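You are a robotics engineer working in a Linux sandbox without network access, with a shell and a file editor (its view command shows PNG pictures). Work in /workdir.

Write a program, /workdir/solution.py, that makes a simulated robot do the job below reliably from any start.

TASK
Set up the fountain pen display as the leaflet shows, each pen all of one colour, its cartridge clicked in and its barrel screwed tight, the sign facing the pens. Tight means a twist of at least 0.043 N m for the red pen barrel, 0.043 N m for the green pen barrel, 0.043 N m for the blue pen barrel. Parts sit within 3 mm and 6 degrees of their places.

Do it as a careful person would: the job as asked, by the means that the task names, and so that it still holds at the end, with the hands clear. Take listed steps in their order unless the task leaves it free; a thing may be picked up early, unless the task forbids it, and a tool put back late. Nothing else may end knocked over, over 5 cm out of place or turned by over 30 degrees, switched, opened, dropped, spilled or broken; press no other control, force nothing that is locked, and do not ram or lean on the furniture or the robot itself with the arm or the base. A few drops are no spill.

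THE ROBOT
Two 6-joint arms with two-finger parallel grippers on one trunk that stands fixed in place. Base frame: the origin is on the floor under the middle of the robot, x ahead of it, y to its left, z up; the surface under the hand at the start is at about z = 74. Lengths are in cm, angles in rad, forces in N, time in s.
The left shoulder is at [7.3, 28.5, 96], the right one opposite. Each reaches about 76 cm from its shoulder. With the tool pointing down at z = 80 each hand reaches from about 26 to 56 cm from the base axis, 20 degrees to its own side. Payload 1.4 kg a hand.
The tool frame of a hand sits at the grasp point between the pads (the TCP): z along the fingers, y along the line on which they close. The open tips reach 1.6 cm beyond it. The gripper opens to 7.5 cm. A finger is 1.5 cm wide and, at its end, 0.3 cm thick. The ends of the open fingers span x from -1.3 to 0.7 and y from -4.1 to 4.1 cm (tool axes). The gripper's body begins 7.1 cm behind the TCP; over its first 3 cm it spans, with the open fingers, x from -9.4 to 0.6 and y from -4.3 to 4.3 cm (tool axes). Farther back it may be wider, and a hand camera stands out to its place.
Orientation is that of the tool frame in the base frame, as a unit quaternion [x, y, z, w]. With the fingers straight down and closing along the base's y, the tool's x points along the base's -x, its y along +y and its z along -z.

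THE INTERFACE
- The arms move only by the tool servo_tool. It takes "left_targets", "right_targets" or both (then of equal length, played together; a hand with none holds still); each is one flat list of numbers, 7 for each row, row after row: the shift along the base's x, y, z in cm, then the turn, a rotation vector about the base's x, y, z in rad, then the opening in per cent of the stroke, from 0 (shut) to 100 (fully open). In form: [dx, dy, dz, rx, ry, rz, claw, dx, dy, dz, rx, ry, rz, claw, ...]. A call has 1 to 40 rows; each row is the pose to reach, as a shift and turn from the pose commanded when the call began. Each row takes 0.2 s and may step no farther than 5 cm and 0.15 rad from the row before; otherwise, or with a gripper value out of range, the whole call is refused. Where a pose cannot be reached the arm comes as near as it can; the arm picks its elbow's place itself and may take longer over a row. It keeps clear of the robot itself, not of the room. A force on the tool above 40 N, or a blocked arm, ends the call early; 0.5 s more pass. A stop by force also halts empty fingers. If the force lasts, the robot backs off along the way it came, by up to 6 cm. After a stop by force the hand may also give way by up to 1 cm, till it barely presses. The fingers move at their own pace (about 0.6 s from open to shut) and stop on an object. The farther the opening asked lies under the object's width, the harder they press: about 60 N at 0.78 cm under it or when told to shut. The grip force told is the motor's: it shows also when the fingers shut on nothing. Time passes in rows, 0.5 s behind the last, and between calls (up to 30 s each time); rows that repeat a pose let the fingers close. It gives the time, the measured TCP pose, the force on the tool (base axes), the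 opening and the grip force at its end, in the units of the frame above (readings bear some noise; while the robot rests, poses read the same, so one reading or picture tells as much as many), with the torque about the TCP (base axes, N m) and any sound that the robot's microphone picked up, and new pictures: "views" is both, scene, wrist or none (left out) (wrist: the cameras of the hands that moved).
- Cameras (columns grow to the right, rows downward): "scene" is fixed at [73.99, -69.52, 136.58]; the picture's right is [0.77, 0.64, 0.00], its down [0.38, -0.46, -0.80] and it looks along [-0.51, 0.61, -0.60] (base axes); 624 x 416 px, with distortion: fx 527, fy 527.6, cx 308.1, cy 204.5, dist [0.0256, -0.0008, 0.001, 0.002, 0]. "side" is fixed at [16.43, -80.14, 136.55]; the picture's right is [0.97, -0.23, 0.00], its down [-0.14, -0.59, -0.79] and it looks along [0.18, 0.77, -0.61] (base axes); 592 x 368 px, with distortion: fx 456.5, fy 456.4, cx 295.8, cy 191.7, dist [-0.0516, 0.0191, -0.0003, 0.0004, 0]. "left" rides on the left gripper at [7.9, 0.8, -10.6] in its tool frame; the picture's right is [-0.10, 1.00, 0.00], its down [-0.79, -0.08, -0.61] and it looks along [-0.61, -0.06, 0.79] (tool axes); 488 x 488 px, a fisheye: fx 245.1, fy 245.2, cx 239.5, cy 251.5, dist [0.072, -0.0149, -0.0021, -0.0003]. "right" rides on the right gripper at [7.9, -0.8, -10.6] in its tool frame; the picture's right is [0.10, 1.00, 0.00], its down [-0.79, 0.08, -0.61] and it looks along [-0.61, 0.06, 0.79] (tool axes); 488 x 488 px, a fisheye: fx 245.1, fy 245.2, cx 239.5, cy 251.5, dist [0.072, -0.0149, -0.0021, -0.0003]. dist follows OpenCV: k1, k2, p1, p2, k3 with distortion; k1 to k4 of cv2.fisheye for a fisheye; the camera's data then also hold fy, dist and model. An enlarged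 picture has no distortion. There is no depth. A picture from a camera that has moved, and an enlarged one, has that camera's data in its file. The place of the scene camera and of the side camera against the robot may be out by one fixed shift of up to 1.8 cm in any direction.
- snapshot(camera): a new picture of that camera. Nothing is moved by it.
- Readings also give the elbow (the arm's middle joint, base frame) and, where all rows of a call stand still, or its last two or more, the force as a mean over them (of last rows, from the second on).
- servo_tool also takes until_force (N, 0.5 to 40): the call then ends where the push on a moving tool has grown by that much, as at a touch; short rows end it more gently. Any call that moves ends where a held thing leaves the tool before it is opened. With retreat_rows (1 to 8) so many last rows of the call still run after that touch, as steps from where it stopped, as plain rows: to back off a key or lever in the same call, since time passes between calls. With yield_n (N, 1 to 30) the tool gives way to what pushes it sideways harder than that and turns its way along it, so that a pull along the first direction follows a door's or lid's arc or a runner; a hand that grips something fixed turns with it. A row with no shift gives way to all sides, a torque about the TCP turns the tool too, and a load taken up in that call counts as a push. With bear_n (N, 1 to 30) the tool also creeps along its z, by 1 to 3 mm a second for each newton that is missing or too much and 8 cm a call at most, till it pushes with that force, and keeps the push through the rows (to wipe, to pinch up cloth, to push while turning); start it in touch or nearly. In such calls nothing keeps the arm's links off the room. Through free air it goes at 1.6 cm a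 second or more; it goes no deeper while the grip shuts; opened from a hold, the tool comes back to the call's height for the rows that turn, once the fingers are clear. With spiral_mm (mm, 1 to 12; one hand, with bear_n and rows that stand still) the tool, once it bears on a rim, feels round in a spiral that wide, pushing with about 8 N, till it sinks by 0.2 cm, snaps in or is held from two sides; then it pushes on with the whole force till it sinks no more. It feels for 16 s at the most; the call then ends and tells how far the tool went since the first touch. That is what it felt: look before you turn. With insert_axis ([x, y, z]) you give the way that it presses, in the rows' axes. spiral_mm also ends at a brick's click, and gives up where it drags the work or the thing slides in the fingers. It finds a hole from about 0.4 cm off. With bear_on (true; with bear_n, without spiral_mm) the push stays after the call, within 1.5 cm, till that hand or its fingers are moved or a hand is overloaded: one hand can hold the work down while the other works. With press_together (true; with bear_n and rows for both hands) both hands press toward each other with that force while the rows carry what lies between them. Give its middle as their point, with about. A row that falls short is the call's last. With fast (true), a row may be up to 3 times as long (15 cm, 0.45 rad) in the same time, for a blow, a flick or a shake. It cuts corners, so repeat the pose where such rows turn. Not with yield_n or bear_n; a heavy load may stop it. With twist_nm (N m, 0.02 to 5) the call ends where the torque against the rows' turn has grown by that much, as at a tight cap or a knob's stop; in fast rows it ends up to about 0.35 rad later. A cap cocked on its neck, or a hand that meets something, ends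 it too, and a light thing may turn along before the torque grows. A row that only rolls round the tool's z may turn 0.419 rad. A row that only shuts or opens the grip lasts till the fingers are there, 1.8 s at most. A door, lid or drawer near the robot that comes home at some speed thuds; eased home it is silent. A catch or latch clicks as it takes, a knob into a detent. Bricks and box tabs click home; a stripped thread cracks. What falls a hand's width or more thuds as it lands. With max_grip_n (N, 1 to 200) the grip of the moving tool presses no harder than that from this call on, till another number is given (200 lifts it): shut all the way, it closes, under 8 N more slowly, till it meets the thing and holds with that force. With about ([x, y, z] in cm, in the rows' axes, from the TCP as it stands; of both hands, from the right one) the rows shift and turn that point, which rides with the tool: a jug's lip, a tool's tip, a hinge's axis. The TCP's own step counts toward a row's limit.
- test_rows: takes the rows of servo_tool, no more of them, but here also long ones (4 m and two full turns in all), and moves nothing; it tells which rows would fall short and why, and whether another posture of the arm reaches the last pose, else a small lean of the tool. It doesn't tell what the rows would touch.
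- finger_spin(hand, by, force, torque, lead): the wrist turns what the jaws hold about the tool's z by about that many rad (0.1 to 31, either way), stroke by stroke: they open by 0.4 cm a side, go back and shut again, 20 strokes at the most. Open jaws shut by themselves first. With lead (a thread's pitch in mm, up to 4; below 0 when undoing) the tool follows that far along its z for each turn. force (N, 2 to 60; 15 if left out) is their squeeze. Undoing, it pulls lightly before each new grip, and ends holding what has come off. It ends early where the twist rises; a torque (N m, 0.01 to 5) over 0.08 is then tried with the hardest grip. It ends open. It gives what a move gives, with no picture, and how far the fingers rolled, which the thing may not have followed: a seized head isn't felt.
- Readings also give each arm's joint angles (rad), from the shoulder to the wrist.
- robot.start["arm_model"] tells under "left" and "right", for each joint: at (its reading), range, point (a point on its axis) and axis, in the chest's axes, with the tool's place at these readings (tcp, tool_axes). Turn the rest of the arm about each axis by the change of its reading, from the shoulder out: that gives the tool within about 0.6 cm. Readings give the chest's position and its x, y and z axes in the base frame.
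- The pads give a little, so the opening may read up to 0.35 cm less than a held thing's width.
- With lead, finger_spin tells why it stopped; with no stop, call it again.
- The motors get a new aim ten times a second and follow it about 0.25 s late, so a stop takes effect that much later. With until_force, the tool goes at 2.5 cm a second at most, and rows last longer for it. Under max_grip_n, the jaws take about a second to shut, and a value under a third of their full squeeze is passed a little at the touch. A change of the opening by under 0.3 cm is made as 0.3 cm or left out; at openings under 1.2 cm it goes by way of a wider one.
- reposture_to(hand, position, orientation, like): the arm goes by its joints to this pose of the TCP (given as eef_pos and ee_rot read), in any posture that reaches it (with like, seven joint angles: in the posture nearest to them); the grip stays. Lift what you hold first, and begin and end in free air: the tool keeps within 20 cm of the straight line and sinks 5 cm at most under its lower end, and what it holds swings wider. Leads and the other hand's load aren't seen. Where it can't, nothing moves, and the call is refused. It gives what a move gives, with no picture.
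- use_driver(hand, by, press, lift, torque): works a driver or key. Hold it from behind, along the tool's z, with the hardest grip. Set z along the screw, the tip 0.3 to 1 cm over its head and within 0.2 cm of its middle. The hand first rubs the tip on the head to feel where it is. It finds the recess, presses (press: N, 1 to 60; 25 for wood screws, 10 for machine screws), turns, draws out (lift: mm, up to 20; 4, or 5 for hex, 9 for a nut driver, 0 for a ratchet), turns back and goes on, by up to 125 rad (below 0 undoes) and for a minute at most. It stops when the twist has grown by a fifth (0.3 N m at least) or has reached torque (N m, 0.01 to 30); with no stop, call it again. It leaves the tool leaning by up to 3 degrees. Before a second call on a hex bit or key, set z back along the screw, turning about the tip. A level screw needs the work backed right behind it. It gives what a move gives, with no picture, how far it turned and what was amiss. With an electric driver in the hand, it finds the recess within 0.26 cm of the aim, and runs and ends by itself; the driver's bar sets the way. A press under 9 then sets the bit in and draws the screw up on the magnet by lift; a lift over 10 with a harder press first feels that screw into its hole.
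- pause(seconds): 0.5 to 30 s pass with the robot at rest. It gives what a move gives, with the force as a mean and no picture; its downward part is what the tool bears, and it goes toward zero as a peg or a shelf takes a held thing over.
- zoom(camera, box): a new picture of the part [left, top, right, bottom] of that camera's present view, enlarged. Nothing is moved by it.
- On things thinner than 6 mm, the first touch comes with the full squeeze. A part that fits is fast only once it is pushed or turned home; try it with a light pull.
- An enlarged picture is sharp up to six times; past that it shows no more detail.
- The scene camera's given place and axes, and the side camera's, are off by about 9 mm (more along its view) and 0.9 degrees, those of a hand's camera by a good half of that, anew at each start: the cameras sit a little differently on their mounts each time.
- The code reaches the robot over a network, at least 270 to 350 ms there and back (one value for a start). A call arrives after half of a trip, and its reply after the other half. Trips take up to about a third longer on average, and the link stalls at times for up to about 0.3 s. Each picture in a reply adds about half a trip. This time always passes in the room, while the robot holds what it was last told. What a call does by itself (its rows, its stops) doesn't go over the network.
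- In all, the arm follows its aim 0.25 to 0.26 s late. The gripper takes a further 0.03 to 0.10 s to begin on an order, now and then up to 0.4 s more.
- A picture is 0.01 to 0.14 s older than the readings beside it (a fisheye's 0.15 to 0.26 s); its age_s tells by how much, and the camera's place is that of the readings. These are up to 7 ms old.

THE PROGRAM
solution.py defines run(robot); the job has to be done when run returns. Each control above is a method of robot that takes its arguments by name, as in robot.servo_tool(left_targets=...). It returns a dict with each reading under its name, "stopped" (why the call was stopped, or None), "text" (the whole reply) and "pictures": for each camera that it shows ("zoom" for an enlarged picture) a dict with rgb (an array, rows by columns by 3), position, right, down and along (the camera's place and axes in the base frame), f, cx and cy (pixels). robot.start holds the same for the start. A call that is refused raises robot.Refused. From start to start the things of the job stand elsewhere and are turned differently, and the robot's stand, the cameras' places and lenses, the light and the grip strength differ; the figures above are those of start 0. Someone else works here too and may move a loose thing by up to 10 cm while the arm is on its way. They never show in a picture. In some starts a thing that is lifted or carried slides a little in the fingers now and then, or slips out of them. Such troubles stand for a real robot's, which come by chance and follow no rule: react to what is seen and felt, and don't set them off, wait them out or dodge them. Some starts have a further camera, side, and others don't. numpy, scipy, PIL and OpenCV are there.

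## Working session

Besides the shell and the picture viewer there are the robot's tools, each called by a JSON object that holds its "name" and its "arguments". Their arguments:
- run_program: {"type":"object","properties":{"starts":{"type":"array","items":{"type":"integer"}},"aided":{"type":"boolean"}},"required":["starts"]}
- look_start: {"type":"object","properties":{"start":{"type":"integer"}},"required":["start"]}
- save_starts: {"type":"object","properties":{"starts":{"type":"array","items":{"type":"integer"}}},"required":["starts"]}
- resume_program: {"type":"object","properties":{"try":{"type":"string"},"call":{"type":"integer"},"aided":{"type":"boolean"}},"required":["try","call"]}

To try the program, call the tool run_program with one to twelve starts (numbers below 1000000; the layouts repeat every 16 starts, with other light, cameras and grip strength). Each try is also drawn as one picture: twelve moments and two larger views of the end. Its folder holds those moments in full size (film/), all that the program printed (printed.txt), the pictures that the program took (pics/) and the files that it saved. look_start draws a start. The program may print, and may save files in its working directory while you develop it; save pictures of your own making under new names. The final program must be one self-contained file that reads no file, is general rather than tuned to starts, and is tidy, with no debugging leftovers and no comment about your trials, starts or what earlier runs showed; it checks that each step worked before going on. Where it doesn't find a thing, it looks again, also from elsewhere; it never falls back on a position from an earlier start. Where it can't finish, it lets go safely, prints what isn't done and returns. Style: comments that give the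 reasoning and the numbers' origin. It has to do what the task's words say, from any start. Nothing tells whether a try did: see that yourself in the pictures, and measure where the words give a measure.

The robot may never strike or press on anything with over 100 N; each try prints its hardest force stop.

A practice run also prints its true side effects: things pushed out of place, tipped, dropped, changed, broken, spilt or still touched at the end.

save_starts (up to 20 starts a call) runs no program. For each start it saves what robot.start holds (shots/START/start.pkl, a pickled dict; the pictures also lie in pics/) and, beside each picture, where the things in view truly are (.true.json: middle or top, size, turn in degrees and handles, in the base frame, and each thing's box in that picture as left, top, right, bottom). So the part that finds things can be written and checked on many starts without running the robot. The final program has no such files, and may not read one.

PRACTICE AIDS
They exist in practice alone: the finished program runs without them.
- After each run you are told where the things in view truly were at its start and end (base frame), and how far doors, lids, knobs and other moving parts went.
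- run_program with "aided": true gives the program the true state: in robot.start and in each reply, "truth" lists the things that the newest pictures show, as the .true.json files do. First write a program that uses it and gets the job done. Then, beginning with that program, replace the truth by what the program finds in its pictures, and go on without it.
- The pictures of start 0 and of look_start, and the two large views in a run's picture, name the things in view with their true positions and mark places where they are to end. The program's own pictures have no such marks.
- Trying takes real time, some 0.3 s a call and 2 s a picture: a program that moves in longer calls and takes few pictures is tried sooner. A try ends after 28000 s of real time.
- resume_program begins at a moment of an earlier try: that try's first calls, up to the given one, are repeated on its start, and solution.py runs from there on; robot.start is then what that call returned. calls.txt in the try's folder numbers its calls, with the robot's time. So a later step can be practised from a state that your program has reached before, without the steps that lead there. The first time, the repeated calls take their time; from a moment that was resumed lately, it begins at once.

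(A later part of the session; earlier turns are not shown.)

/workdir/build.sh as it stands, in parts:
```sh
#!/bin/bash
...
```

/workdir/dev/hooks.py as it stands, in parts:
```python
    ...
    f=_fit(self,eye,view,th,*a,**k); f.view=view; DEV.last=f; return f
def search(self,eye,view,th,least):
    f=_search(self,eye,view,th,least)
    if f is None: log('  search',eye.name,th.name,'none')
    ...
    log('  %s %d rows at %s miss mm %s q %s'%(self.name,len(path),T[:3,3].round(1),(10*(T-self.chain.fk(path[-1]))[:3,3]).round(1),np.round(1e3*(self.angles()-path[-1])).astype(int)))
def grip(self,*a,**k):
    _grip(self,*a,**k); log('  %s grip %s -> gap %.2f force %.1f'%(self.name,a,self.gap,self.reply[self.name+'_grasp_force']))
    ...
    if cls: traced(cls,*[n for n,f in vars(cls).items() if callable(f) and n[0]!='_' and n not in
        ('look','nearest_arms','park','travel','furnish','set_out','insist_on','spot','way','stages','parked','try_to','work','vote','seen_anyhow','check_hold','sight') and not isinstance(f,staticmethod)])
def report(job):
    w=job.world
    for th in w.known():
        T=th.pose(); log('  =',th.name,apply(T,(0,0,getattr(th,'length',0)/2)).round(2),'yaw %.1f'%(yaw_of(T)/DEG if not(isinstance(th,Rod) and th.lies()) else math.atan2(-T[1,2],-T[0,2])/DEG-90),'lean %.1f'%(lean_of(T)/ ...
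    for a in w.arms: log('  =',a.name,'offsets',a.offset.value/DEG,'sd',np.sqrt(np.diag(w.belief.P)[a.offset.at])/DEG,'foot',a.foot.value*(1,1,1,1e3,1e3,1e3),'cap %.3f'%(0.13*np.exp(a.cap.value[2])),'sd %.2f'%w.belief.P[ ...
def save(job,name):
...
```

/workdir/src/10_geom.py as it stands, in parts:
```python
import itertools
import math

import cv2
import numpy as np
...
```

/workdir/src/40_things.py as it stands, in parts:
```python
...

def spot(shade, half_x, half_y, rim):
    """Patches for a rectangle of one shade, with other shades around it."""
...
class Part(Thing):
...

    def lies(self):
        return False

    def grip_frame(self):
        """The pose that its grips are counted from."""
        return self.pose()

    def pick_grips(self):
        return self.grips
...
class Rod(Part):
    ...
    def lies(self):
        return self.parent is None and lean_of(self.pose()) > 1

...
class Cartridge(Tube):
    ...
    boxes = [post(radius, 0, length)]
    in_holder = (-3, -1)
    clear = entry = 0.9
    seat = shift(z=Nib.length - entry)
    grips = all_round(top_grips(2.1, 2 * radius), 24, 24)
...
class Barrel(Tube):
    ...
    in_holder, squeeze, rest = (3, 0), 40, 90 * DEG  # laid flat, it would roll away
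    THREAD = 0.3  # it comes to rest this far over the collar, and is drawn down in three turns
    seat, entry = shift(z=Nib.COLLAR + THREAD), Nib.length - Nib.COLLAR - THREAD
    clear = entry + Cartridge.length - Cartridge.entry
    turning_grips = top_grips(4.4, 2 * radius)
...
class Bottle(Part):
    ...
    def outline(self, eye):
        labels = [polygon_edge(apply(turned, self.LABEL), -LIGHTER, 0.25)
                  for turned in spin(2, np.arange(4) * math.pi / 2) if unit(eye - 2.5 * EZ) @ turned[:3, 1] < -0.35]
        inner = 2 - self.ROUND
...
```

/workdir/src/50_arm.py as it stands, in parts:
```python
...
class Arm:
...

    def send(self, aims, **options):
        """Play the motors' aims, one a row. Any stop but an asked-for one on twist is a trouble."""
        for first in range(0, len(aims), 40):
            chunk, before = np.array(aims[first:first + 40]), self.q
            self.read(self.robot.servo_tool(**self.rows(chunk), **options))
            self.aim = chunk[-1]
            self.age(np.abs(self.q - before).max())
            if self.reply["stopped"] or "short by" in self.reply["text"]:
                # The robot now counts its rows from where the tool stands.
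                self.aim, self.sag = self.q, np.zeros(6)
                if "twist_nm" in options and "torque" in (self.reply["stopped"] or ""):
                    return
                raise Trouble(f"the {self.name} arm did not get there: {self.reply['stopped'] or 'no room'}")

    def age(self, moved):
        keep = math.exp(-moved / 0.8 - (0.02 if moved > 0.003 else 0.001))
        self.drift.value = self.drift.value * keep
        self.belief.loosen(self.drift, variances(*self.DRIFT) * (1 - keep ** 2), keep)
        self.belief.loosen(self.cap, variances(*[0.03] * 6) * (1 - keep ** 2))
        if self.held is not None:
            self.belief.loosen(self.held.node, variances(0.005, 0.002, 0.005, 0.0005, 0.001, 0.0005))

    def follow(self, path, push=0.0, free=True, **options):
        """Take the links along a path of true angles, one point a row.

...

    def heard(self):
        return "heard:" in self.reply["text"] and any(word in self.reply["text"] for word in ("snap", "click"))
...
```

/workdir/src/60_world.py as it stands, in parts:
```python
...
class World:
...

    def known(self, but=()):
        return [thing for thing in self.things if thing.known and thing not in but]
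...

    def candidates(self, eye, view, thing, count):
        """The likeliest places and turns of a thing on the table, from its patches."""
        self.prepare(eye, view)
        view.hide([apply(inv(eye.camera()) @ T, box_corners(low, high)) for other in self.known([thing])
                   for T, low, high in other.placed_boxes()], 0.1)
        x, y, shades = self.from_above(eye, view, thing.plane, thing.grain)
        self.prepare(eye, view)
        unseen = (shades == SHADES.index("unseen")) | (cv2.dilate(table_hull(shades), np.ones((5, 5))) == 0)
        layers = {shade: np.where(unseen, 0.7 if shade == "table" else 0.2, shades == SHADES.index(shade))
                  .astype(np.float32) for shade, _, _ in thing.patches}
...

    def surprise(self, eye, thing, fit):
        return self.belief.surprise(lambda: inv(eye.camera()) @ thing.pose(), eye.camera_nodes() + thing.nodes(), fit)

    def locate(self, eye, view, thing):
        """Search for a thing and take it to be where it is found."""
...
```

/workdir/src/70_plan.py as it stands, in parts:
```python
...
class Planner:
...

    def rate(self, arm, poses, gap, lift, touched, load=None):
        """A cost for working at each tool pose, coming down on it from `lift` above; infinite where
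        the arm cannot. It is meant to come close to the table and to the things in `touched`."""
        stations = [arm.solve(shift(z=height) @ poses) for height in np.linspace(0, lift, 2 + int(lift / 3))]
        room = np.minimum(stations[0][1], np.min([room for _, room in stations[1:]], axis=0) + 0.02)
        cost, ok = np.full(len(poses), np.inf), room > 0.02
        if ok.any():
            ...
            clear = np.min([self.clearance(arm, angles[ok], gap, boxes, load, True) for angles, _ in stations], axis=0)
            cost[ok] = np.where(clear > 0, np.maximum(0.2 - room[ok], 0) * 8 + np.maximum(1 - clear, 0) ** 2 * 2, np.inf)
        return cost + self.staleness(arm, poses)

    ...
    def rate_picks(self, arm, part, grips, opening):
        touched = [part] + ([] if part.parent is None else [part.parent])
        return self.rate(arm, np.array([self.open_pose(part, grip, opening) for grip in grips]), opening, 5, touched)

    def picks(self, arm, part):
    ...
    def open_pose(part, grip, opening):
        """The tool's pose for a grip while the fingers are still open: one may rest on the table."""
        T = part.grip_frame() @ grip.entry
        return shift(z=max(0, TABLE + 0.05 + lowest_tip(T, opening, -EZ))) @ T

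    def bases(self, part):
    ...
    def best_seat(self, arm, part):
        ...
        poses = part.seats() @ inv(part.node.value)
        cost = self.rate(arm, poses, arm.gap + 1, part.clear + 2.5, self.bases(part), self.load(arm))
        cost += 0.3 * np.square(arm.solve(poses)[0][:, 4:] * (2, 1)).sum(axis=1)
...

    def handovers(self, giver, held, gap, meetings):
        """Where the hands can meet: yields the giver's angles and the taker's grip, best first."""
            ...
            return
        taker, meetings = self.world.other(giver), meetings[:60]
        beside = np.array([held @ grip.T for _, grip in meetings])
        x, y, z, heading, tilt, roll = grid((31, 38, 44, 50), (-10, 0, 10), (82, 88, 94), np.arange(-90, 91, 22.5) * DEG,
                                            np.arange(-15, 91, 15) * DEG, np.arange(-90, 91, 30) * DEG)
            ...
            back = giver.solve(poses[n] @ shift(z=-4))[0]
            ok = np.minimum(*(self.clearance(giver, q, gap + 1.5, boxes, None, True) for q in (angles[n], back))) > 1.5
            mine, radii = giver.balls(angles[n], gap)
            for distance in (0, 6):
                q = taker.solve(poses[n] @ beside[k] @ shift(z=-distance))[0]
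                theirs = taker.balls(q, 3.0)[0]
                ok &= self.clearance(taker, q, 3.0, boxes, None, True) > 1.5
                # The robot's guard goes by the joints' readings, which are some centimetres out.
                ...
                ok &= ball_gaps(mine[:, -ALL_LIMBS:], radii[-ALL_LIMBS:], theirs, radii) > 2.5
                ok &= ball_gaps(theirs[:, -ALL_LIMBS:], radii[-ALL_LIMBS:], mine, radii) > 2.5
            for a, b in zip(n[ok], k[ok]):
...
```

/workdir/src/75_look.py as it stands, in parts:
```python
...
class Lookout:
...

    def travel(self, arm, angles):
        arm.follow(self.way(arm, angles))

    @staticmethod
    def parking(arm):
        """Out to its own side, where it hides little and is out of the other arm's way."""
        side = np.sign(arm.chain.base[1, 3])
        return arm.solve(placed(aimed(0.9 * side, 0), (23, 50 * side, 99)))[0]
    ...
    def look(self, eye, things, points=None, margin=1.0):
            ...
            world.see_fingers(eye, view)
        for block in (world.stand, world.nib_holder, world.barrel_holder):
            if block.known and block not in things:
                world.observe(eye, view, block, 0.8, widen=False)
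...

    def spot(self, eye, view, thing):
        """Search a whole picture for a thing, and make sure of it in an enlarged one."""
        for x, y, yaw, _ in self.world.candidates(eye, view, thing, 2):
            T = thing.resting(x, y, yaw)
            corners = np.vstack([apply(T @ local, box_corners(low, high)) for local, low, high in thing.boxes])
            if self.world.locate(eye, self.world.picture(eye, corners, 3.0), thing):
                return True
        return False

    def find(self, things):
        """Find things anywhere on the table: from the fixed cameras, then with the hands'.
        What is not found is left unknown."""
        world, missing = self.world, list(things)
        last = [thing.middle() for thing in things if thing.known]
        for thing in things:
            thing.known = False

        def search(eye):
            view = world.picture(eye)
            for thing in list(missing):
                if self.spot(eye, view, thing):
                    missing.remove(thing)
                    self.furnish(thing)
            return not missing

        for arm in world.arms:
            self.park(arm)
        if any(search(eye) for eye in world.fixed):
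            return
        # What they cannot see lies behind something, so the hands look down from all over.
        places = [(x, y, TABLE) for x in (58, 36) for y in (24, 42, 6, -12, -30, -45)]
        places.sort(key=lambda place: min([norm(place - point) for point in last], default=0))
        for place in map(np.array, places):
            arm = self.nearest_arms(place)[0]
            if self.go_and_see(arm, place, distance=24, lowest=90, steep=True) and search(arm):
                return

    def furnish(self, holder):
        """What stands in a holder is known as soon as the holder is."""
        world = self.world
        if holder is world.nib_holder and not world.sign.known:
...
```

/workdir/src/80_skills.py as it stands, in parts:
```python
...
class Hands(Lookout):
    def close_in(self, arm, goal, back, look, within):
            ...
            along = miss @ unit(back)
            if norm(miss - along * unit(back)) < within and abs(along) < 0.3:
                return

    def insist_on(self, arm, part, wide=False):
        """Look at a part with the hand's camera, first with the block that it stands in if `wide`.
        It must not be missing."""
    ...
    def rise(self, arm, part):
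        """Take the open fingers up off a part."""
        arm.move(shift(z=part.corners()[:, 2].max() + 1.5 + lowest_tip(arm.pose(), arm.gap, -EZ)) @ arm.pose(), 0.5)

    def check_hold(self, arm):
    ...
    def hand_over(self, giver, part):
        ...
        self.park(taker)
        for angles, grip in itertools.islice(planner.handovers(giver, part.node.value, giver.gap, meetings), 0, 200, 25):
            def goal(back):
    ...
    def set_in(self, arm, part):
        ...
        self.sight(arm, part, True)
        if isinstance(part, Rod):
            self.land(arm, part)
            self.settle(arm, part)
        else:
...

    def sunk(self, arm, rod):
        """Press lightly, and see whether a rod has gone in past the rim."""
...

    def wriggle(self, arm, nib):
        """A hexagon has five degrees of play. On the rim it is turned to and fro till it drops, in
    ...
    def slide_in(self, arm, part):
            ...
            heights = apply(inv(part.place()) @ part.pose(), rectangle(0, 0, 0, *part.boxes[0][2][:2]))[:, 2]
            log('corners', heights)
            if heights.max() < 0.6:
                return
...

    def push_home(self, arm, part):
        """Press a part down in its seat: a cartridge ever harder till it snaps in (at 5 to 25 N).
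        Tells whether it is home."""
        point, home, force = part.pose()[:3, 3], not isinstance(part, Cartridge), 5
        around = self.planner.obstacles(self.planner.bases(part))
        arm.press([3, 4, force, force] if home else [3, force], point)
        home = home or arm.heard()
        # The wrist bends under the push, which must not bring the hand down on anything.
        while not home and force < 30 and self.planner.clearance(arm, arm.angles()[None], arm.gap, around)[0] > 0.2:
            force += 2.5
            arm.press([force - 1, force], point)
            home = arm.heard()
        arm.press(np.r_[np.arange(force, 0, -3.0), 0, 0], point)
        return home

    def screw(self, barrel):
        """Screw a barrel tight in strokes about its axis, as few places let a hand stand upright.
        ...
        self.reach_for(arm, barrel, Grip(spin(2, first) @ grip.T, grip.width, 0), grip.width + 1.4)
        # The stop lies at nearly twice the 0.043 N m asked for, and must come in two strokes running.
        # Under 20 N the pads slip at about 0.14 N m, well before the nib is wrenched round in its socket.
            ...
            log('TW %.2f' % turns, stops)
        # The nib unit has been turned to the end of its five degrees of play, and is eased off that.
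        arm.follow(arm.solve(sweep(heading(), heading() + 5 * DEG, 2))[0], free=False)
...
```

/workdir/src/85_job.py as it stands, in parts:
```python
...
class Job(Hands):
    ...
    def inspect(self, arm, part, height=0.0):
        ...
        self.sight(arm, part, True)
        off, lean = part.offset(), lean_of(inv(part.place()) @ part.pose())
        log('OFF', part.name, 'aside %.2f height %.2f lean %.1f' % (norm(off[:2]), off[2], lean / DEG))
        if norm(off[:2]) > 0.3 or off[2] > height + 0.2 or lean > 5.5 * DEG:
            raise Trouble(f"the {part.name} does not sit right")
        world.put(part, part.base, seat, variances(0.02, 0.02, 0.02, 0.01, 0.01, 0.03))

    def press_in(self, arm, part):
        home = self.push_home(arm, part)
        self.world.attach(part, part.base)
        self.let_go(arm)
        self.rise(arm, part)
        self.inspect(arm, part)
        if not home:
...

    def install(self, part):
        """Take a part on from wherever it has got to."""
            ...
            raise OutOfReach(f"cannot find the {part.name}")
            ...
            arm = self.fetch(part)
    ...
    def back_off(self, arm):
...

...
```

```bash
cd /workdir && cp -r src /tmp/src_029 && cat > /tmp/e1.py <<'EOF'
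exec(open('/workdir/dev/ed.py').read())
# ---- searching: better first guesses, the blocks' tops, no finds inside other things
sub('60','''    def candidates(self, eye, view, thing, count):
        """The likeliest places and turns of a thing on the table, from its patches."""
        self.prepare(eye, view)
        view.hide([apply(inv(eye.camera()) @ T, box_corners(low, high)) for other in self.known([thing])
                   for T, low, high in other.placed_boxes()], 0.1)
        x, y, shades = self.from_above(eye, view, thing.plane, thing.grain)
        self.prepare(eye, view)
        unseen = (shades == SHADES.index("unseen")) | (cv2.dilate(table_hull(shades), np.ones((5, 5))) == 0)
''','''    def candidates(self, eye, view, thing, count, block=None):
        """The likeliest places and turns of a thing on the table, or on a block, from its patches."""
        self.prepare(eye, view)
        view.hide([apply(inv(eye.camera()) @ T, box_corners(low, high)) for other in self.known([thing, block])
                   for T, low, high in other.placed_boxes()], 0.1)
        x, y, shades = self.from_above(eye, view, level(block) - TABLE + thing.plane, thing.grain)
        self.prepare(eye, view)
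        if block is None:
            unseen = cv2.dilate(table_hull(shades), np.ones((5, 5))) == 0
        else:
            unseen = Boxes(block.placed_boxes()).distance(np.stack([x, y, np.full(x.shape, level(block))], -1)) > 2
        unseen |= shades == SHADES.index("unseen")
''')
between('60','    def search(self','    def surprise','''    def search(self, eye, view, thing, least, block=None):
        """Look for a thing anywhere on the table, or on a block. Its best fit, or None."""
        camera = self.belief.predict(eye.camera, eye.camera_nodes())[1]
        into, places, best = inv(eye.camera()), self.candidates(eye, view, thing, 3, block), Fit(HERE)

        def resting(place, turned, aside=(0, 0)):
            return shift(*aside, level(block) - TABLE) @ thing.resting(*place[:2], place[2] + turned)

        def better(T, reach):
            spread = thing.doubt(T, 2.0, 0.2) + carried(into @ T, camera) + Belief.FLOOR
            fit = fit_outline(view, thing.outline, into @ T, spread, None, reach, self.cover(thing, T))
            good = fit.agree > least and fit.score > best.score and self.marked(eye, view, thing, fit.T) >= 0.5
            return fit if good else best

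        # The patches place a thing only roughly, so the fit starts from several sides of that,
        # and then from where the outline already lies well.
        for k in range(7):
            aside = (k > 0) * thing.reach * np.array([math.cos(2.1 * k + k // 4), math.sin(2.1 * k + k // 4)])
            for place, turned in itertools.product(places, thing.turns):
                if best.agree < 0.9 and (k == 0 or place[3] > 0.6 * places[0][3]):
                    best = better(resting(place, turned, aside), thing.reach)
        for place, turned in itertools.product(places[:1], thing.turns):
            if best.agree < 0.85:
                T = resting(place, turned)
                for guess in likely_poses(view, thing.outline, into @ T, thing.doubt(T, thing.reach, 0.15), self.cover(thing, T)):
                    best = better(eye.camera() @ guess, 0.35)
        if best.count and math.pi in thing.turns:
            best = better(eye.camera() @ best.T @ thing.reversed, thing.reach / 2)
        return best if best.count > 20 else None

''')
between('60','    def locate(self',None,'''    def locate(self, eye, view, thing, block=None):
        """Search for a thing and take it to be where it is found, unless that is inside another."""
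        fit = self.search(eye, view, thing, thing.sure, block)
        if fit is None:
            return False
        T, (_, low, high) = shift(z=level(block) - TABLE) @ thing.settled(eye.camera() @ fit.T), thing.boxes[0]
        others = [box for other in self.known([thing]) if other.block() is not thing for box in other.placed_boxes()]
        if others and Boxes(others).distance(apply(T, np.add(low, high) / 2)) < np.subtract(high, low).min() / 2 - 1:
            return False
        self.put(thing, None, T, thing.doubt(T, 10, 0.5))
        self.learn(eye, thing, fit)
        if block is not None:
            self.attach(thing, block)
        return True
''')
sub('60','''    def known(self, but=()):''','''    def blocks(self):
        return [block for block in (self.stand, self.nib_holder, self.barrel_holder) if block.known]

    def known(self, but=()):''')
sub('40','''def spot(shade,''','''def level(block):
    """The height of a block's top; None stands for the table."""
    return TABLE if block is None else block.pose()[2, 3]


def spot(shade,''',
"return self.parent is None and lean_of(self.pose()) > 1","return not isinstance(self.parent, Arm) and lean_of(self.pose()) > 1",
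"@ turned[:3, 1] < -0.35]","@ turned[:3, 1] < -0.27]")
between('75','    def spot(self','    def furnish','''    def spot(self, eye, view, thing):
        """Search a whole picture for a thing, and make sure of it in an enlarged one.
        A rod may have fallen on a block."""
        world = self.world
        for block in [None] + (world.blocks() if isinstance(thing, Rod) else []):
            for x, y, yaw, _ in world.candidates(eye, view, thing, 2, block):
                T = shift(z=level(block) - TABLE) @ thing.resting(x, y, yaw)
                corners = np.vstack([apply(T @ local, box_corners(low, high)) for local, low, high in thing.boxes])
                if world.locate(eye, world.picture(eye, corners, 3.0), thing, block):
                    return True
        return False

    def find(self, things):
        """Find things anywhere on the table: from the fixed cameras, then with the hands'.
        What is not found is left unknown."""
        world, missing = self.world, [thing for thing in things if thing.patches]
        last = [(*thing.middle()[:2], TABLE) for thing in things if thing.known]
        for thing in things:
            thing.known = False

        def search(eye):
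            view = world.picture(eye)
            for thing in list(missing):
                if self.spot(eye, view, thing):
                    missing.remove(thing)
                    self.furnish(thing)
            return not missing

        for arm in world.arms:
            self.park(arm)
        if any(search(eye) for eye in world.fixed):
            return
        # What they cannot see lies behind something, so the hands look down from all over.
        places = np.array(last + [(x, y, TABLE) for x in (58, 36) for y in (24, 42, 6, -12, -30, -45)])
        for place in sorted(places, key=lambda place: min([norm(place - point) for point in last], default=0)):
            arm = self.nearest_arms(place)[0]
            if self.go_and_see(arm, place, distance=24, lowest=90, steep=True) and search(arm):
                return

''')
sub('75','''        for block in (world.stand, world.nib_holder, world.barrel_holder):
            if block.known and block not in things:''','''        for block in world.blocks():
            if block not in things:''')
sub('/workdir/dev/hooks.py','''def search(self,eye,view,th,least):
    f=_search(self,eye,view,th,least)''','''def search(self,eye,view,th,least,*a):
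    f=_search(self,eye,view,th,least,*a)''')
EOF
python /tmp/e1.py && cat > dev/b3.py <<'EOF'
__name__='x'; exec(open('/workdir/dev/b1.py').read())
out=[]
for name,job,eye,v,T in cases():
    w=job.world; b=w.bottle; b.known=False
    for a in w.arms: a.q=a.readings(job.parking(a))
    t=time.time(); f=w.search(eye,v,b,0.55)
    out.append('%s %s %.0fs'%(name[4:],'NONE' if f is None else '%.2f/%d d%.1f y%.0f'%(f.agree,f.seen,norm(((eye.camera()@f.T)-T)[:2,3]),wrap(yaw_of(eye.camera()@f.T)-yaw_of(T),math.pi/2)/DEG),time.time()-t))
print(' | '.join(out))
EOF
python dev/b3.py
```

```text
start0 scene 0.68/124 d1.3 y0 1s | start10 scene 0.78/125 d0.9 y0 1s | start4 scene 0.78/125 d1.7 y1 1s | start5 scene 0.69/125 d0.6 y0 1s | start8 scene 0.76/156 d0.9 y-0 1s | start8 side 0.85/125 d0.9 y1 1s | start9 scene 0.78/162 d1.0 y0 1s | start20 scene 0.79/153 d0.7 y0 1s | start21 scene 0.62/125 d0.4 y-0 1s | start24 scene 0.67/124 d0.8 y-0 1s | start25 side 0.84/125 d0.5 y-0 1s | start26 scene 0.74/98 d0.5 y1 1s | start26 side 0.93/88 d0.5 y0 1s | start48 scene 0.77/125 d1.6 y-1 1s | start18 scene 0.89/157 d1.0 y0 1s | start22 scene 0.67/155 d1.0 y0 1s | start23 scene 0.74/125 d1.1 y2 1s | start27 scene 0.75/157 d0.4 y-0 1s | start29 scene 0.76/125 d0.3 y0 1s | start30 scene 0.70/123 d0.9 y-1 1s | start30 side 0.78/125 d0.8 y-1 1s | start33 scene 0.78/124 d2.0 y1 1s | start33 side 0.85/162 d2.0 y1 1s | start34 scene 0.79/124 d0.3 y0 1s | start34 side 0.78/125 d0.4 y0 1s | start35 scene 0.67/124 d0.1 y1 1s | start38 side 0.97/155 d2.2 y0 0s | start39 scene 0.75/125 d0.0 y1 1s | start41 scene 0.76/124 d0.9 y-1 1s | start44 scene 0.70/154 d0.8 y-0 1s | start47 scene 0.77/124 d1.2 y-1 1s | start47 side 0.85/154 d1.1 y-0 1s
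```

```bash
cd /workdir && cat > dev/b4.py <<'EOF'
__name__='x'; exec(open('/workdir/dev/b1.py').read())
out=[]
for d in sorted(glob.glob('/workdir/runs/02[6-9]_start*')):
    if not os.path.exists(d+'/cp_0.pkl'): continue
    s=int(d.split('start')[1]); P=pics(d)
    t=truth(s)['square ink bottle']; T=upright(*t['centre'][:2],74,t['yaw']*DEG)
    txt=open(d+'/log.txt').read().split('CHECKPOINT')[0]
    for m in re.finditer(r'^ *(\d+) +\d+ +(?:search (\w+) bottle|(left|right) sees bottle)',txt,re.M):
        job=cp(d+'/cp_0.pkl'); w=job.world
        n,c=int(m[1]),m[2] or m[3]; eye=[e for e in w.fixed+w.arms if e.name==c][0]
        v=View(loadpic(P['%04d_%s'%(n,c)])); b=w.bottle; b.known=False
        for a in w.arms: a.q=a.readings(job.parking(a))
        if eye in w.arms: eye.note_picture(v)
        b.sure=0.5; f=w.search(eye,v,b,0.5)
        if f is not None:
            e=norm(((eye.camera()@f.T)-T)[:2,3]); ok=w.locate(eye,v,b)
            if e>3 or eye in w.arms: out.append('%s %d%s %.2f/%d d%.1f %s'%(d[-7:],n,c,f.agree,f.seen,e,ok))
print(' | '.join(out))
EOF
python dev/b4.py
```

```text
_start0 59left 0.70/102 d0.9 True | start26 57left 0.76/125 d1.9 True | start26 61right 0.76/156 d0.9 True | start35 77left 0.52/97 d41.0 True | start35 81right 0.61/69 d0.7 True | start35 85right 0.82/98 d0.4 True | start41 81left 0.63/64 d25.5 False | start47 66right 0.80/154 d1.4 True
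```

```bash
cd /workdir && head -22 src/10_geom.py && cat > /tmp/e2.py <<'EOF'
exec(open('/workdir/dev/ed.py').read())
# ---- arm
between('50','    def send(self','    def age(','''    def send(self, aims, **options):
        """Play the motors' aims, one a row. Any stop but an asked-for one on twist is a trouble."""
        for first in range(0, len(aims), 40):
            chunk, before = np.array(aims[first:first + 40]), self.q
            self.read(self.robot.servo_tool(**self.rows(chunk), **options))
            self.aim, stopped, text = chunk[-1], self.reply["stopped"], self.reply["text"]
            self.age(np.abs(self.q - before).max())
            if isinstance(self.held, Cartridge) and re.search(r"heard:.*(snap|click)", text):
                self.held.clicked = True
            if stopped:
                self.take_stock()
                if "twist_nm" in options and "torque" in stopped:
                    return
                raise Trouble(f"the {self.name} arm did not get there: {stopped}")
            # Stretched out, the arm falls a few degrees short even of where it stands, which does no harm.
            short = re.search(r"short by ([\\d.]+) cm and ([\\d.]+) rad", text)
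            if short and (float(short[1]) > 0.5 or float(short[2]) > 0.12):
                raise Trouble(f"the {self.name} arm has no room")

    def take_stock(self):
        """Count the rows from where the arm stands, as the robot does after a stop."""
        self.aim, self.sag = self.q, np.zeros(6)

''')
between('50','    def heard(self','    def grip(','')
sub('75','''    def travel(self, arm, angles):
        arm.follow(self.way(arm, angles))
''','''    def travel(self, arm, angles):
        arm.follow(self.way(arm, angles))
        # The arm sags by a centimetre at most. More means that the robot counts its rows from elsewhere.
        if norm((arm.pose() - arm.chain.fk(angles))[:3, 3]) > 1.7:
            arm.take_stock()
            arm.follow(arm.sweep(arm.angles(), angles))
''')
# ---- things
sub('40','''    in_holder = (-3, -1)
''','''    in_holder = (-3, -1)
    clicked, pressed = False, 0  # whether it has been heard to snap in, and how often it has had the full push
''','''    THREAD = 0.3  # it comes to rest this far over the collar, and is drawn down in three turns
''','''    THREAD = 0.3  # it comes to rest this far over the collar, and is drawn down in three turns
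    turns_made = 0.0
''','''    def lies(self):
        return False
''','''    def lies(self):
        return False

    def sunk(self):
        """Whether it has gone in past the rim of its seat."""
        off = self.offset()
        return not self.lies() and norm(off[:2]) < 0.45 and off[2] < self.entry - 0.35
''')
# ---- planner
sub('70','''    def rate(self, arm, poses, gap, lift, touched, load=None):
        """A cost for working at each tool pose, coming down on it from `lift` above; infinite where
        the arm cannot. It is meant to come close to the table and to the things in `touched`."""
''','''    def rate(self, arm, poses, gap, lift, touched, load=None, spare=0.02):
        """A cost for working at each tool pose, coming down on it from `lift` above; infinite where
        the joints have not `spare` rad left. The hand may come close to the table and to `touched`."""
''','np.full(len(poses), np.inf), room > 0.02','np.full(len(poses), np.inf), room > spare',
'''            cost[ok] = np.where(clear > 0, np.maximum(0.2 - room[ok], 0) * 8 + np.maximum(1 - clear, 0) ** 2 * 2, np.inf)
''','''            # The last bit of room is dear, since a part never lies in the hand quite as planned.
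            cost[ok] = np.where(clear > 0, np.interp(room[ok], (-0.05, 0.08, 0.2), (9, 1, 0))
                                + np.interp(clear, (0, 0.3, 0.6, 1), (4.5, 1, 0.3, 0)), np.inf)
''','''        return self.rate(arm, np.array([self.open_pose(part, grip, opening) for grip in grips]), opening, 5, touched)
''','''        poses = np.array([self.open_pose(part, grip, opening) for grip in grips])
        # A hand that cannot see the part on its way down may miss it by a centimetre.
        blind = self.obstacles([part], []).hide((shift(z=3) @ poses @ arm.mount.value)[:, :3, 3], part.middle(), -0.1)
        return self.rate(arm, poses, opening, 5, touched) + 3 * blind
''','''may rest on the table."""
        T = part.grip_frame() @ grip.entry
        return shift(z=max(0, TABLE + 0.05 + lowest_tip(T, opening, -EZ))) @ T
''','''may rest on the table."""
        T, floor = part.grip_frame() @ grip.entry, level(part.parent if part.lies() else None)
        return shift(z=max(0, floor + 0.05 + lowest_tip(T, opening, -EZ))) @ T
''','part.clear + 2.5, self.bases(part), self.load(arm))','part.clear + 2.5, self.bases(part), self.load(arm), -0.015)',
'''    def handovers(self, giver, held, gap, meetings):''','''    def handovers(self, giver, meetings):''',
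'''        taker, meetings = self.world.other(giver), meetings[:60]
        beside = np.array([held @ grip.T for _, grip in meetings])
''','''        taker, meetings, gap, load = self.world.other(giver), meetings[:60], giver.gap, self.load(giver)
        beside = np.array([giver.held.node.value @ grip.T for _, grip in meetings])
''','(82, 88, 94), np.arange','(82, 88, 94, 100), np.arange',
'''            ok = np.minimum(*(self.clearance(giver, q, gap + 1.5, boxes, None, True) for q in (angles[n], back))) > 1.5
            mine, radii = giver.balls(angles[n], gap)
''','''            ok = np.minimum(self.clearance(giver, angles[n], gap + 1.5, boxes, load, True),
                            self.clearance(giver, back, gap + 1.5, boxes, None, True)) > 1.5
            mine, my_radii = giver.balls(angles[n], gap, load)
''','theirs = taker.balls(q, 3.0)[0]\n','theirs, radii = taker.balls(q, 3.0)\n',
'radii[-ALL_LIMBS:], mine, radii) > 2.5','radii[-ALL_LIMBS:], mine, my_radii) > 2.5')
# ---- skills
sub('80','''            if norm(miss - along * unit(back)) < within and abs(along) < 0.3:
                return
''','''            if norm(miss - along * unit(back)) < within and abs(along) < 0.3:
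                return
        if norm(miss) > 0.6:
            raise Trouble(f"the {arm.name} hand does not get to where it aims")
''','''        arm.move(shift(z=part.corners()[:, 2].max() + 1.5 + lowest_tip(arm.pose(), arm.gap, -EZ)) @ arm.pose(), 0.5)
''','''        here = arm.pose()
        height = part.corners()[:, 2].max() + 1.5 + lowest_tip(here, arm.gap, -EZ)
        # Stretched out, the arm may be able to rise only as it draws back.
        goals = [shift(*-back * unit(here[:3, 2] * (1, 1, 0)), height) @ here for back in (0, 1.5, 3)]
        arm.move(goals[0] if arm.solve(goals[0])[1] > 0 else max(goals, key=lambda goal: arm.solve(goal)[1]), 0.5)
'''.replace("*-back * unit(here[:3, 2] * (1, 1, 0))","*-back * unit(here[:2, 2])"),
'planner.handovers(giver, part.node.value, giver.gap, meetings)','planner.handovers(giver, meetings)',
'''        if isinstance(part, Rod):
            self.land(arm, part)''','''        if isinstance(part, Rod):
            part.clicked, part.turns_made = False, 0.0
            self.land(arm, part)''')
between('80','    def sunk(self','    def wriggle(','''    def probe(self, arm, rod):
        """Press lightly, and see whether a rod has gone in past the rim."""
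        arm.press([1, 2, 3, 3], rod.pose()[:3, 3])
        self.world.belief.loosen(rod.node, rod.play(0.04))
        self.sight(arm, rod, True)
        if abs(rod.offset()[2] - rod.entry) < 0.25:
            self.world.touch(rod, rod.entry - 0.03)
        return rod.sunk()

    def settle(self, arm, rod):
        """A rod's chamfer catches from about a millimetre off, which is as well as the arm can aim.
        So it is worked about on the rim, under two newtons, till it drops in."""
        aim = np.zeros(2)
        for attempt in itertools.count():
            if self.probe(arm, rod):
                return
            off = rod.offset()
            if attempt == 7 or norm(off[:2]) > 0.7 or off[2] > rod.entry + 0.5:
                raise Trouble(f"the {rod.name} does not go into its place")
            if isinstance(rod, Barrel):
                self.scrub(arm, rod, attempt)
            elif isinstance(rod, Cartridge) and attempt % 2:
                self.land(arm, rod)
            elif not (isinstance(rod, Nib) and attempt % 2 and self.wriggle(arm, rod)):
                # Where the last aim has left it shows how far the hand falls beside its aim.
                aim = np.clip(aim - 0.6 * off[:2], -0.4, 0.4)
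                self.stir(arm, rod, aim, off)

    @staticmethod
    def stir(arm, rod, aim, off):
        """Three turns of a spiral that starts on the side where the rod stands and ends at the aim."""
        part = np.linspace(0, 1, 31)[1:]
        angle, radius = 6 * math.pi * part + math.atan2(off[1], off[0]), 0.28 * np.minimum(4 * part, 4 * (1 - part) / 3)
        arm.push_along(np.array([shift(*aim + r * np.array([math.cos(a), math.sin(a)])) @ rod.tool_over(off[2])
                                 for a, r in zip(angle, radius)]), -2 * EZ, rod.pose()[:3, 3])

    @staticmethod
    def scrub(arm, barrel, attempt):
        """The cartridge inside a barrel keeps it within 2 mm of the middle. Pushed to and fro against
        that, each time along another line, it passes over the middle."""
        part, T = np.linspace(0, 1, 37)[1:], barrel.tool_over(barrel.offset()[2])
        angle = 2.1 * np.floor(2.999 * part) + 0.5 * attempt
        ways = np.sin(6 * math.pi * part)[:, None] * np.c_[np.cos(angle), np.sin(angle), np.zeros(len(part))]
        arm.push_along(np.array([shift(*0.3 * way) @ T for way in ways]), 1.5 * ways - 2 * EZ, barrel.pose()[:3, 3])

''')
between('80','    def push_home(','    def screw(','''    def push_home(self, arm, part):
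        """Press a part down in its seat: a cartridge ever harder till it snaps in (at 5 to 25 N)."""
        point, force, around = part.pose()[:3, 3], 5, self.planner.obstacles(self.planner.bases(part))
        arm.press([3, 4, force, force], point)
        # The wrist bends under the push, which must not bring the hand down on anything.
        while (isinstance(part, Cartridge) and not part.clicked and force < 30
               and self.planner.clearance(arm, arm.angles()[None], arm.gap, around)[0] > 0.2):
            force += 2.5
            arm.press([force - 1, force], point)
            part.pressed += force >= 30
        arm.press(np.r_[np.arange(force, 0, -3.0), 0, 0], point)

''')
sub('80','''            log('corners', heights)
''','')
between('80','        # The stop lies at nearly twice','        # The nib unit has been turned','''        # The stop lies at nearly twice the 0.043 N m asked for. The joints' friction can set it off too,
        # so it counts only at the thread's end, and must come in two strokes running. Under 20 N
        # the pads slip at about 0.14 N m, well before the nib unit is wrenched round in its socket.
        stops, barrel.turns_made = 0, min(barrel.turns_made, 2.9)
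        while stops < 2 or barrel.turns_made < 3.1:
            if barrel.turns_made > 6:
                raise Trouble(f"the {barrel.name} does not get tight")
            if arm.opening == 0:
                arm.grip(grip.width + 1.4)
                arm.follow(arm.solve(sweep(heading(), first, 6))[0])
            arm.grip(0, 20 if barrel.turns_made < 3.7 else 28)
            if abs(arm.gap - grip.width) > 0.3:
                raise Trouble(f"the {barrel.name} is not between the fingers")
            stop = {"twist_nm": 0.08} if barrel.turns_made + (first - last) / (2 * math.pi) > 2.8 else {}
            arm.push_along(sweep(first, last, 5), -2 * EZ, axis()[:3, 3], **stop)
            stops = stops + 1 if arm.reply["stopped"] else 0
            barrel.turns_made += max((first - heading()) / (2 * math.pi), 0.02)
''')
# ---- job
between('85','        off, lean = part.offset()','        world.put(part, part.base, seat, variances(0.02','''        off, lean = part.offset(), lean_of(inv(part.place()) @ part.pose())
        raised = part.base.offset()[2] if isinstance(part.base, Nib) else 0
        if norm(off[:2]) > 0.3 or off[2] + raised > height + 0.2 or lean > 5.5 * DEG:
            raise Trouble(f"the {part.name} does not sit right")
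''')
between('85','    def press_in(','    def install(','''    def leave(self, arm, part):
        self.world.attach(part, part.base)
        self.let_go(arm)
        self.rise(arm, part)

    def press_in(self, arm, part):
        self.push_home(arm, part)
        self.leave(arm, part)
        self.inspect(arm, part)
        # One that has twice taken more than its catch can need had snapped in unheard.
        if isinstance(part, Cartridge) and not part.clicked and part.pressed < 2:
            raise Trouble(f"the {part.name} does not click in")

''')
sub('85','''        if not (isinstance(part, Rod) and part.parent is part.base and norm(part.offset()) < part.entry + 0.5):''',
'''        if part.lies() or not (isinstance(part, Rod) and part.parent is part.base and norm(part.offset()) < part.entry + 0.5):''',
'''        if arm.held is None and arm.opening == 0:
''','''        # Lifted, a cartridge or barrel that has gone in would take the nib unit along.
        if isinstance(arm.held, Tube) and arm.held.sunk():
            self.world.attach(arm.held, arm.held.base)
            arm.held = None
        if arm.held is None and arm.opening == 0:
''','''        if part.parent not in world.arms and not (part.known and self.sees(part)):
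            self.find([part])
''','''        if part.parent not in world.arms:
            # A part that no search has found may still be where it was last seen.
            part.known = part.middle()[2] > TABLE + 0.1
            if not (part.known and self.sees(part)):
                self.find([part])
''','''            log('TROUBLE', trouble)
''','')
sub('85','''    def leave(self, arm, part):
        self.world.attach(part, part.base)
        self.let_go(arm)
        self.rise(arm, part)

''','','''        self.leave(arm, part)
''','''        self.world.attach(part, part.base)
        self.let_go(arm)
        self.rise(arm, part)
''')
sub('10','import math\n','import math\nimport re\n')
# ---- dev logging moves to the hooks
sub('/workdir/dev/hooks.py','''def report(job):''','''def after(cls,n,f):
    g=getattr(cls,n)
    def h(self,*a,**k):
        try: r=g(self,*a,**k)
        except Exception: f(self,'exc',*a); raise
        f(self,r,*a); return r
    setattr(cls,n,h)
after(Hands,'probe',lambda s,r,arm,rod: log('height %.2f'%(rod.offset()[2]-rod.entry),rod.offset()))
after(Job,'try_to',lambda s,r,*a: r is not None and log('TROUBLE',r))
after(Arm,'take_stock',lambda s,r: log('STOCK',s.name))
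_put=World.put
def put(self,th,par,T,sp):
    if sys._getframe(1).f_code.co_name=='inspect' and sp[2,2]<0.01:
        o=th.offset(); log('OFF',th.name,'aside %.2f height %.2f + %.2f lean %.1f'%(norm(o[:2]),o[2],th.base.offset()[2] if isinstance(th.base,Nib) else 0,lean_of(inv(th.place())@th.pose())/DEG))
    _put(self,th,par,T,sp)
World.put=put
def insp(s,r,arm,th,*a):
    if isinstance(r,str):
        o=th.offset(); log('OFF BAD',th.name,'aside %.2f height %.2f + %.2f lean %.1f'%(norm(o[:2]),o[2],th.base.offset()[2] if isinstance(th.base,Nib) else 0,lean_of(inv(th.place())@th.pose())/DEG))
    if isinstance(th,Barrel) and a: log('TW %.2f'%th.turns_made)
after(Job,'inspect',insp)
def report(job):''')
sub('/workdir/dev/hooks.py',"and not isinstance(f,staticmethod)])","and not isinstance(f,staticmethod)])\nfor _n in('stir','scrub'):\n    def _mk(f,n):\n        def g(*a): log('>',n); return f(*a)\n        return staticmethod(g)\n    setattr(Hands,_n,_mk(getattr(Hands,_n),_n))")
EOF
python /tmp/e2.py && grep -n 'log(' src/*.py; grep -n 'sunk\|heard' src/*.py; ./build.sh dev/m1.py
```

```text
import itertools
import math

import cv2
import numpy as np
from scipy.sparse.csgraph import dijkstra
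from scipy.spatial.transform import Rotation

# ----------------------------------------------------------------------------------------------
# Geometry. Lengths in cm; a pose is a 4 x 4 matrix that maps a thing's own frame into another.
# ----------------------------------------------------------------------------------------------

EX, EY, EZ = np.eye(3)
DEG = math.pi / 180


def unit(v):
    v = np.asarray(v, float)
    return v / np.maximum(np.linalg.norm(v, axis=-1, keepdims=True), 1e-12)


def norm(v):
src/30_vision.py:82:        level = np.log(rgb + 8) - np.log(table + 8)
src/30_vision.py:199:    ratio, plain = slope(np.log(profile + 14)), np.linalg.norm(profile[:, 2:] - profile[:, :-2], axis=2)
src/30_vision.py:246:    change = np.log(view.sample(outer, blur) + 14) - np.log(view.sample(inner, blur) + 14)
src/40_things.py:292:        level, score = np.log(view.sample(uv, 1.0) + 14), np.zeros(60)
src/40_things.py:181:    def sunk(self):
src/40_things.py:329:    clicked, pressed = False, 0  # whether it has been heard to snap in, and how often it has had the full push
src/50_arm.py:127:            if isinstance(self.held, Cartridge) and re.search(r"heard:.*(snap|click)", text):
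src/80_skills.py:208:        return rod.sunk()
src/85_job.py:42:        # One that has twice taken more than its catch can need had snapped in unheard.
src/85_job.py:75:        if isinstance(arm.held, Tube) and arm.held.sunk():
2930 solution.py
```

```bash
cd /workdir && sed -i 's/\blevel(/top_of(/g' src/*.py && grep -c top_of src/*.py | tr '\n' ' '; ./build.sh dev/m1.py; python -m pyflakes solution.py 2>/dev/null | head; cat > dev/t2.py <<'EOF'
exec(open('/workdir/dev/cp.py').read())
for run,k in(('029_start47',9),('029_start38',9),('029_start34',1),('029_start44',0)):
    job=cp('/workdir/runs/%s/cp_%d.pkl'%(run,k)); w=job.world
    for part in ([w.sign] if k==9 else list(w.nibs.values())):
        if part in job.done or not part.known: continue
        t=time.time(); p=job.planner.fetching(part)
        print(run,part.name,p and (p[0].name,round(p[2].cost,1),p[2].makeshift,p[3],p[2].kind in job.planner.placings(p[0],part)),'%.1fs'%(time.time()-t))
EOF
python dev/t2.py
```

```text
src/10_geom.py:0 src/20_kin.py:0 src/30_vision.py:0 src/35_belief.py:0 src/38_hand.py:0 src/40_things.py:1 src/50_arm.py:0 src/60_world.py:4 src/70_plan.py:1 src/75_look.py:1 src/80_skills.py:0 src/85_job.py:0 2930 solution.py
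029_start47 sign ('left', 0.7, False, 1.9, False) 0.3s
029_start38 sign ('left', 4.5, False, 2.1530284177461487, False) 0.2s
029_start34 green nib unit ('left', 0.4, False, 2.76, False) 1.4s
029_start34 blue nib unit ('left', 0.5, True, 2.6100000000000003, False) 1.3s
029_start44 red nib unit ('right', 3.0, False, 2.76, False) 1.3s
029_start44 green nib unit ('left', 4.9, True, 3.588524586180787, False) 1.5s
029_start44 blue nib unit ('left', 0.1, False, 2.76, False) 1.3s
```

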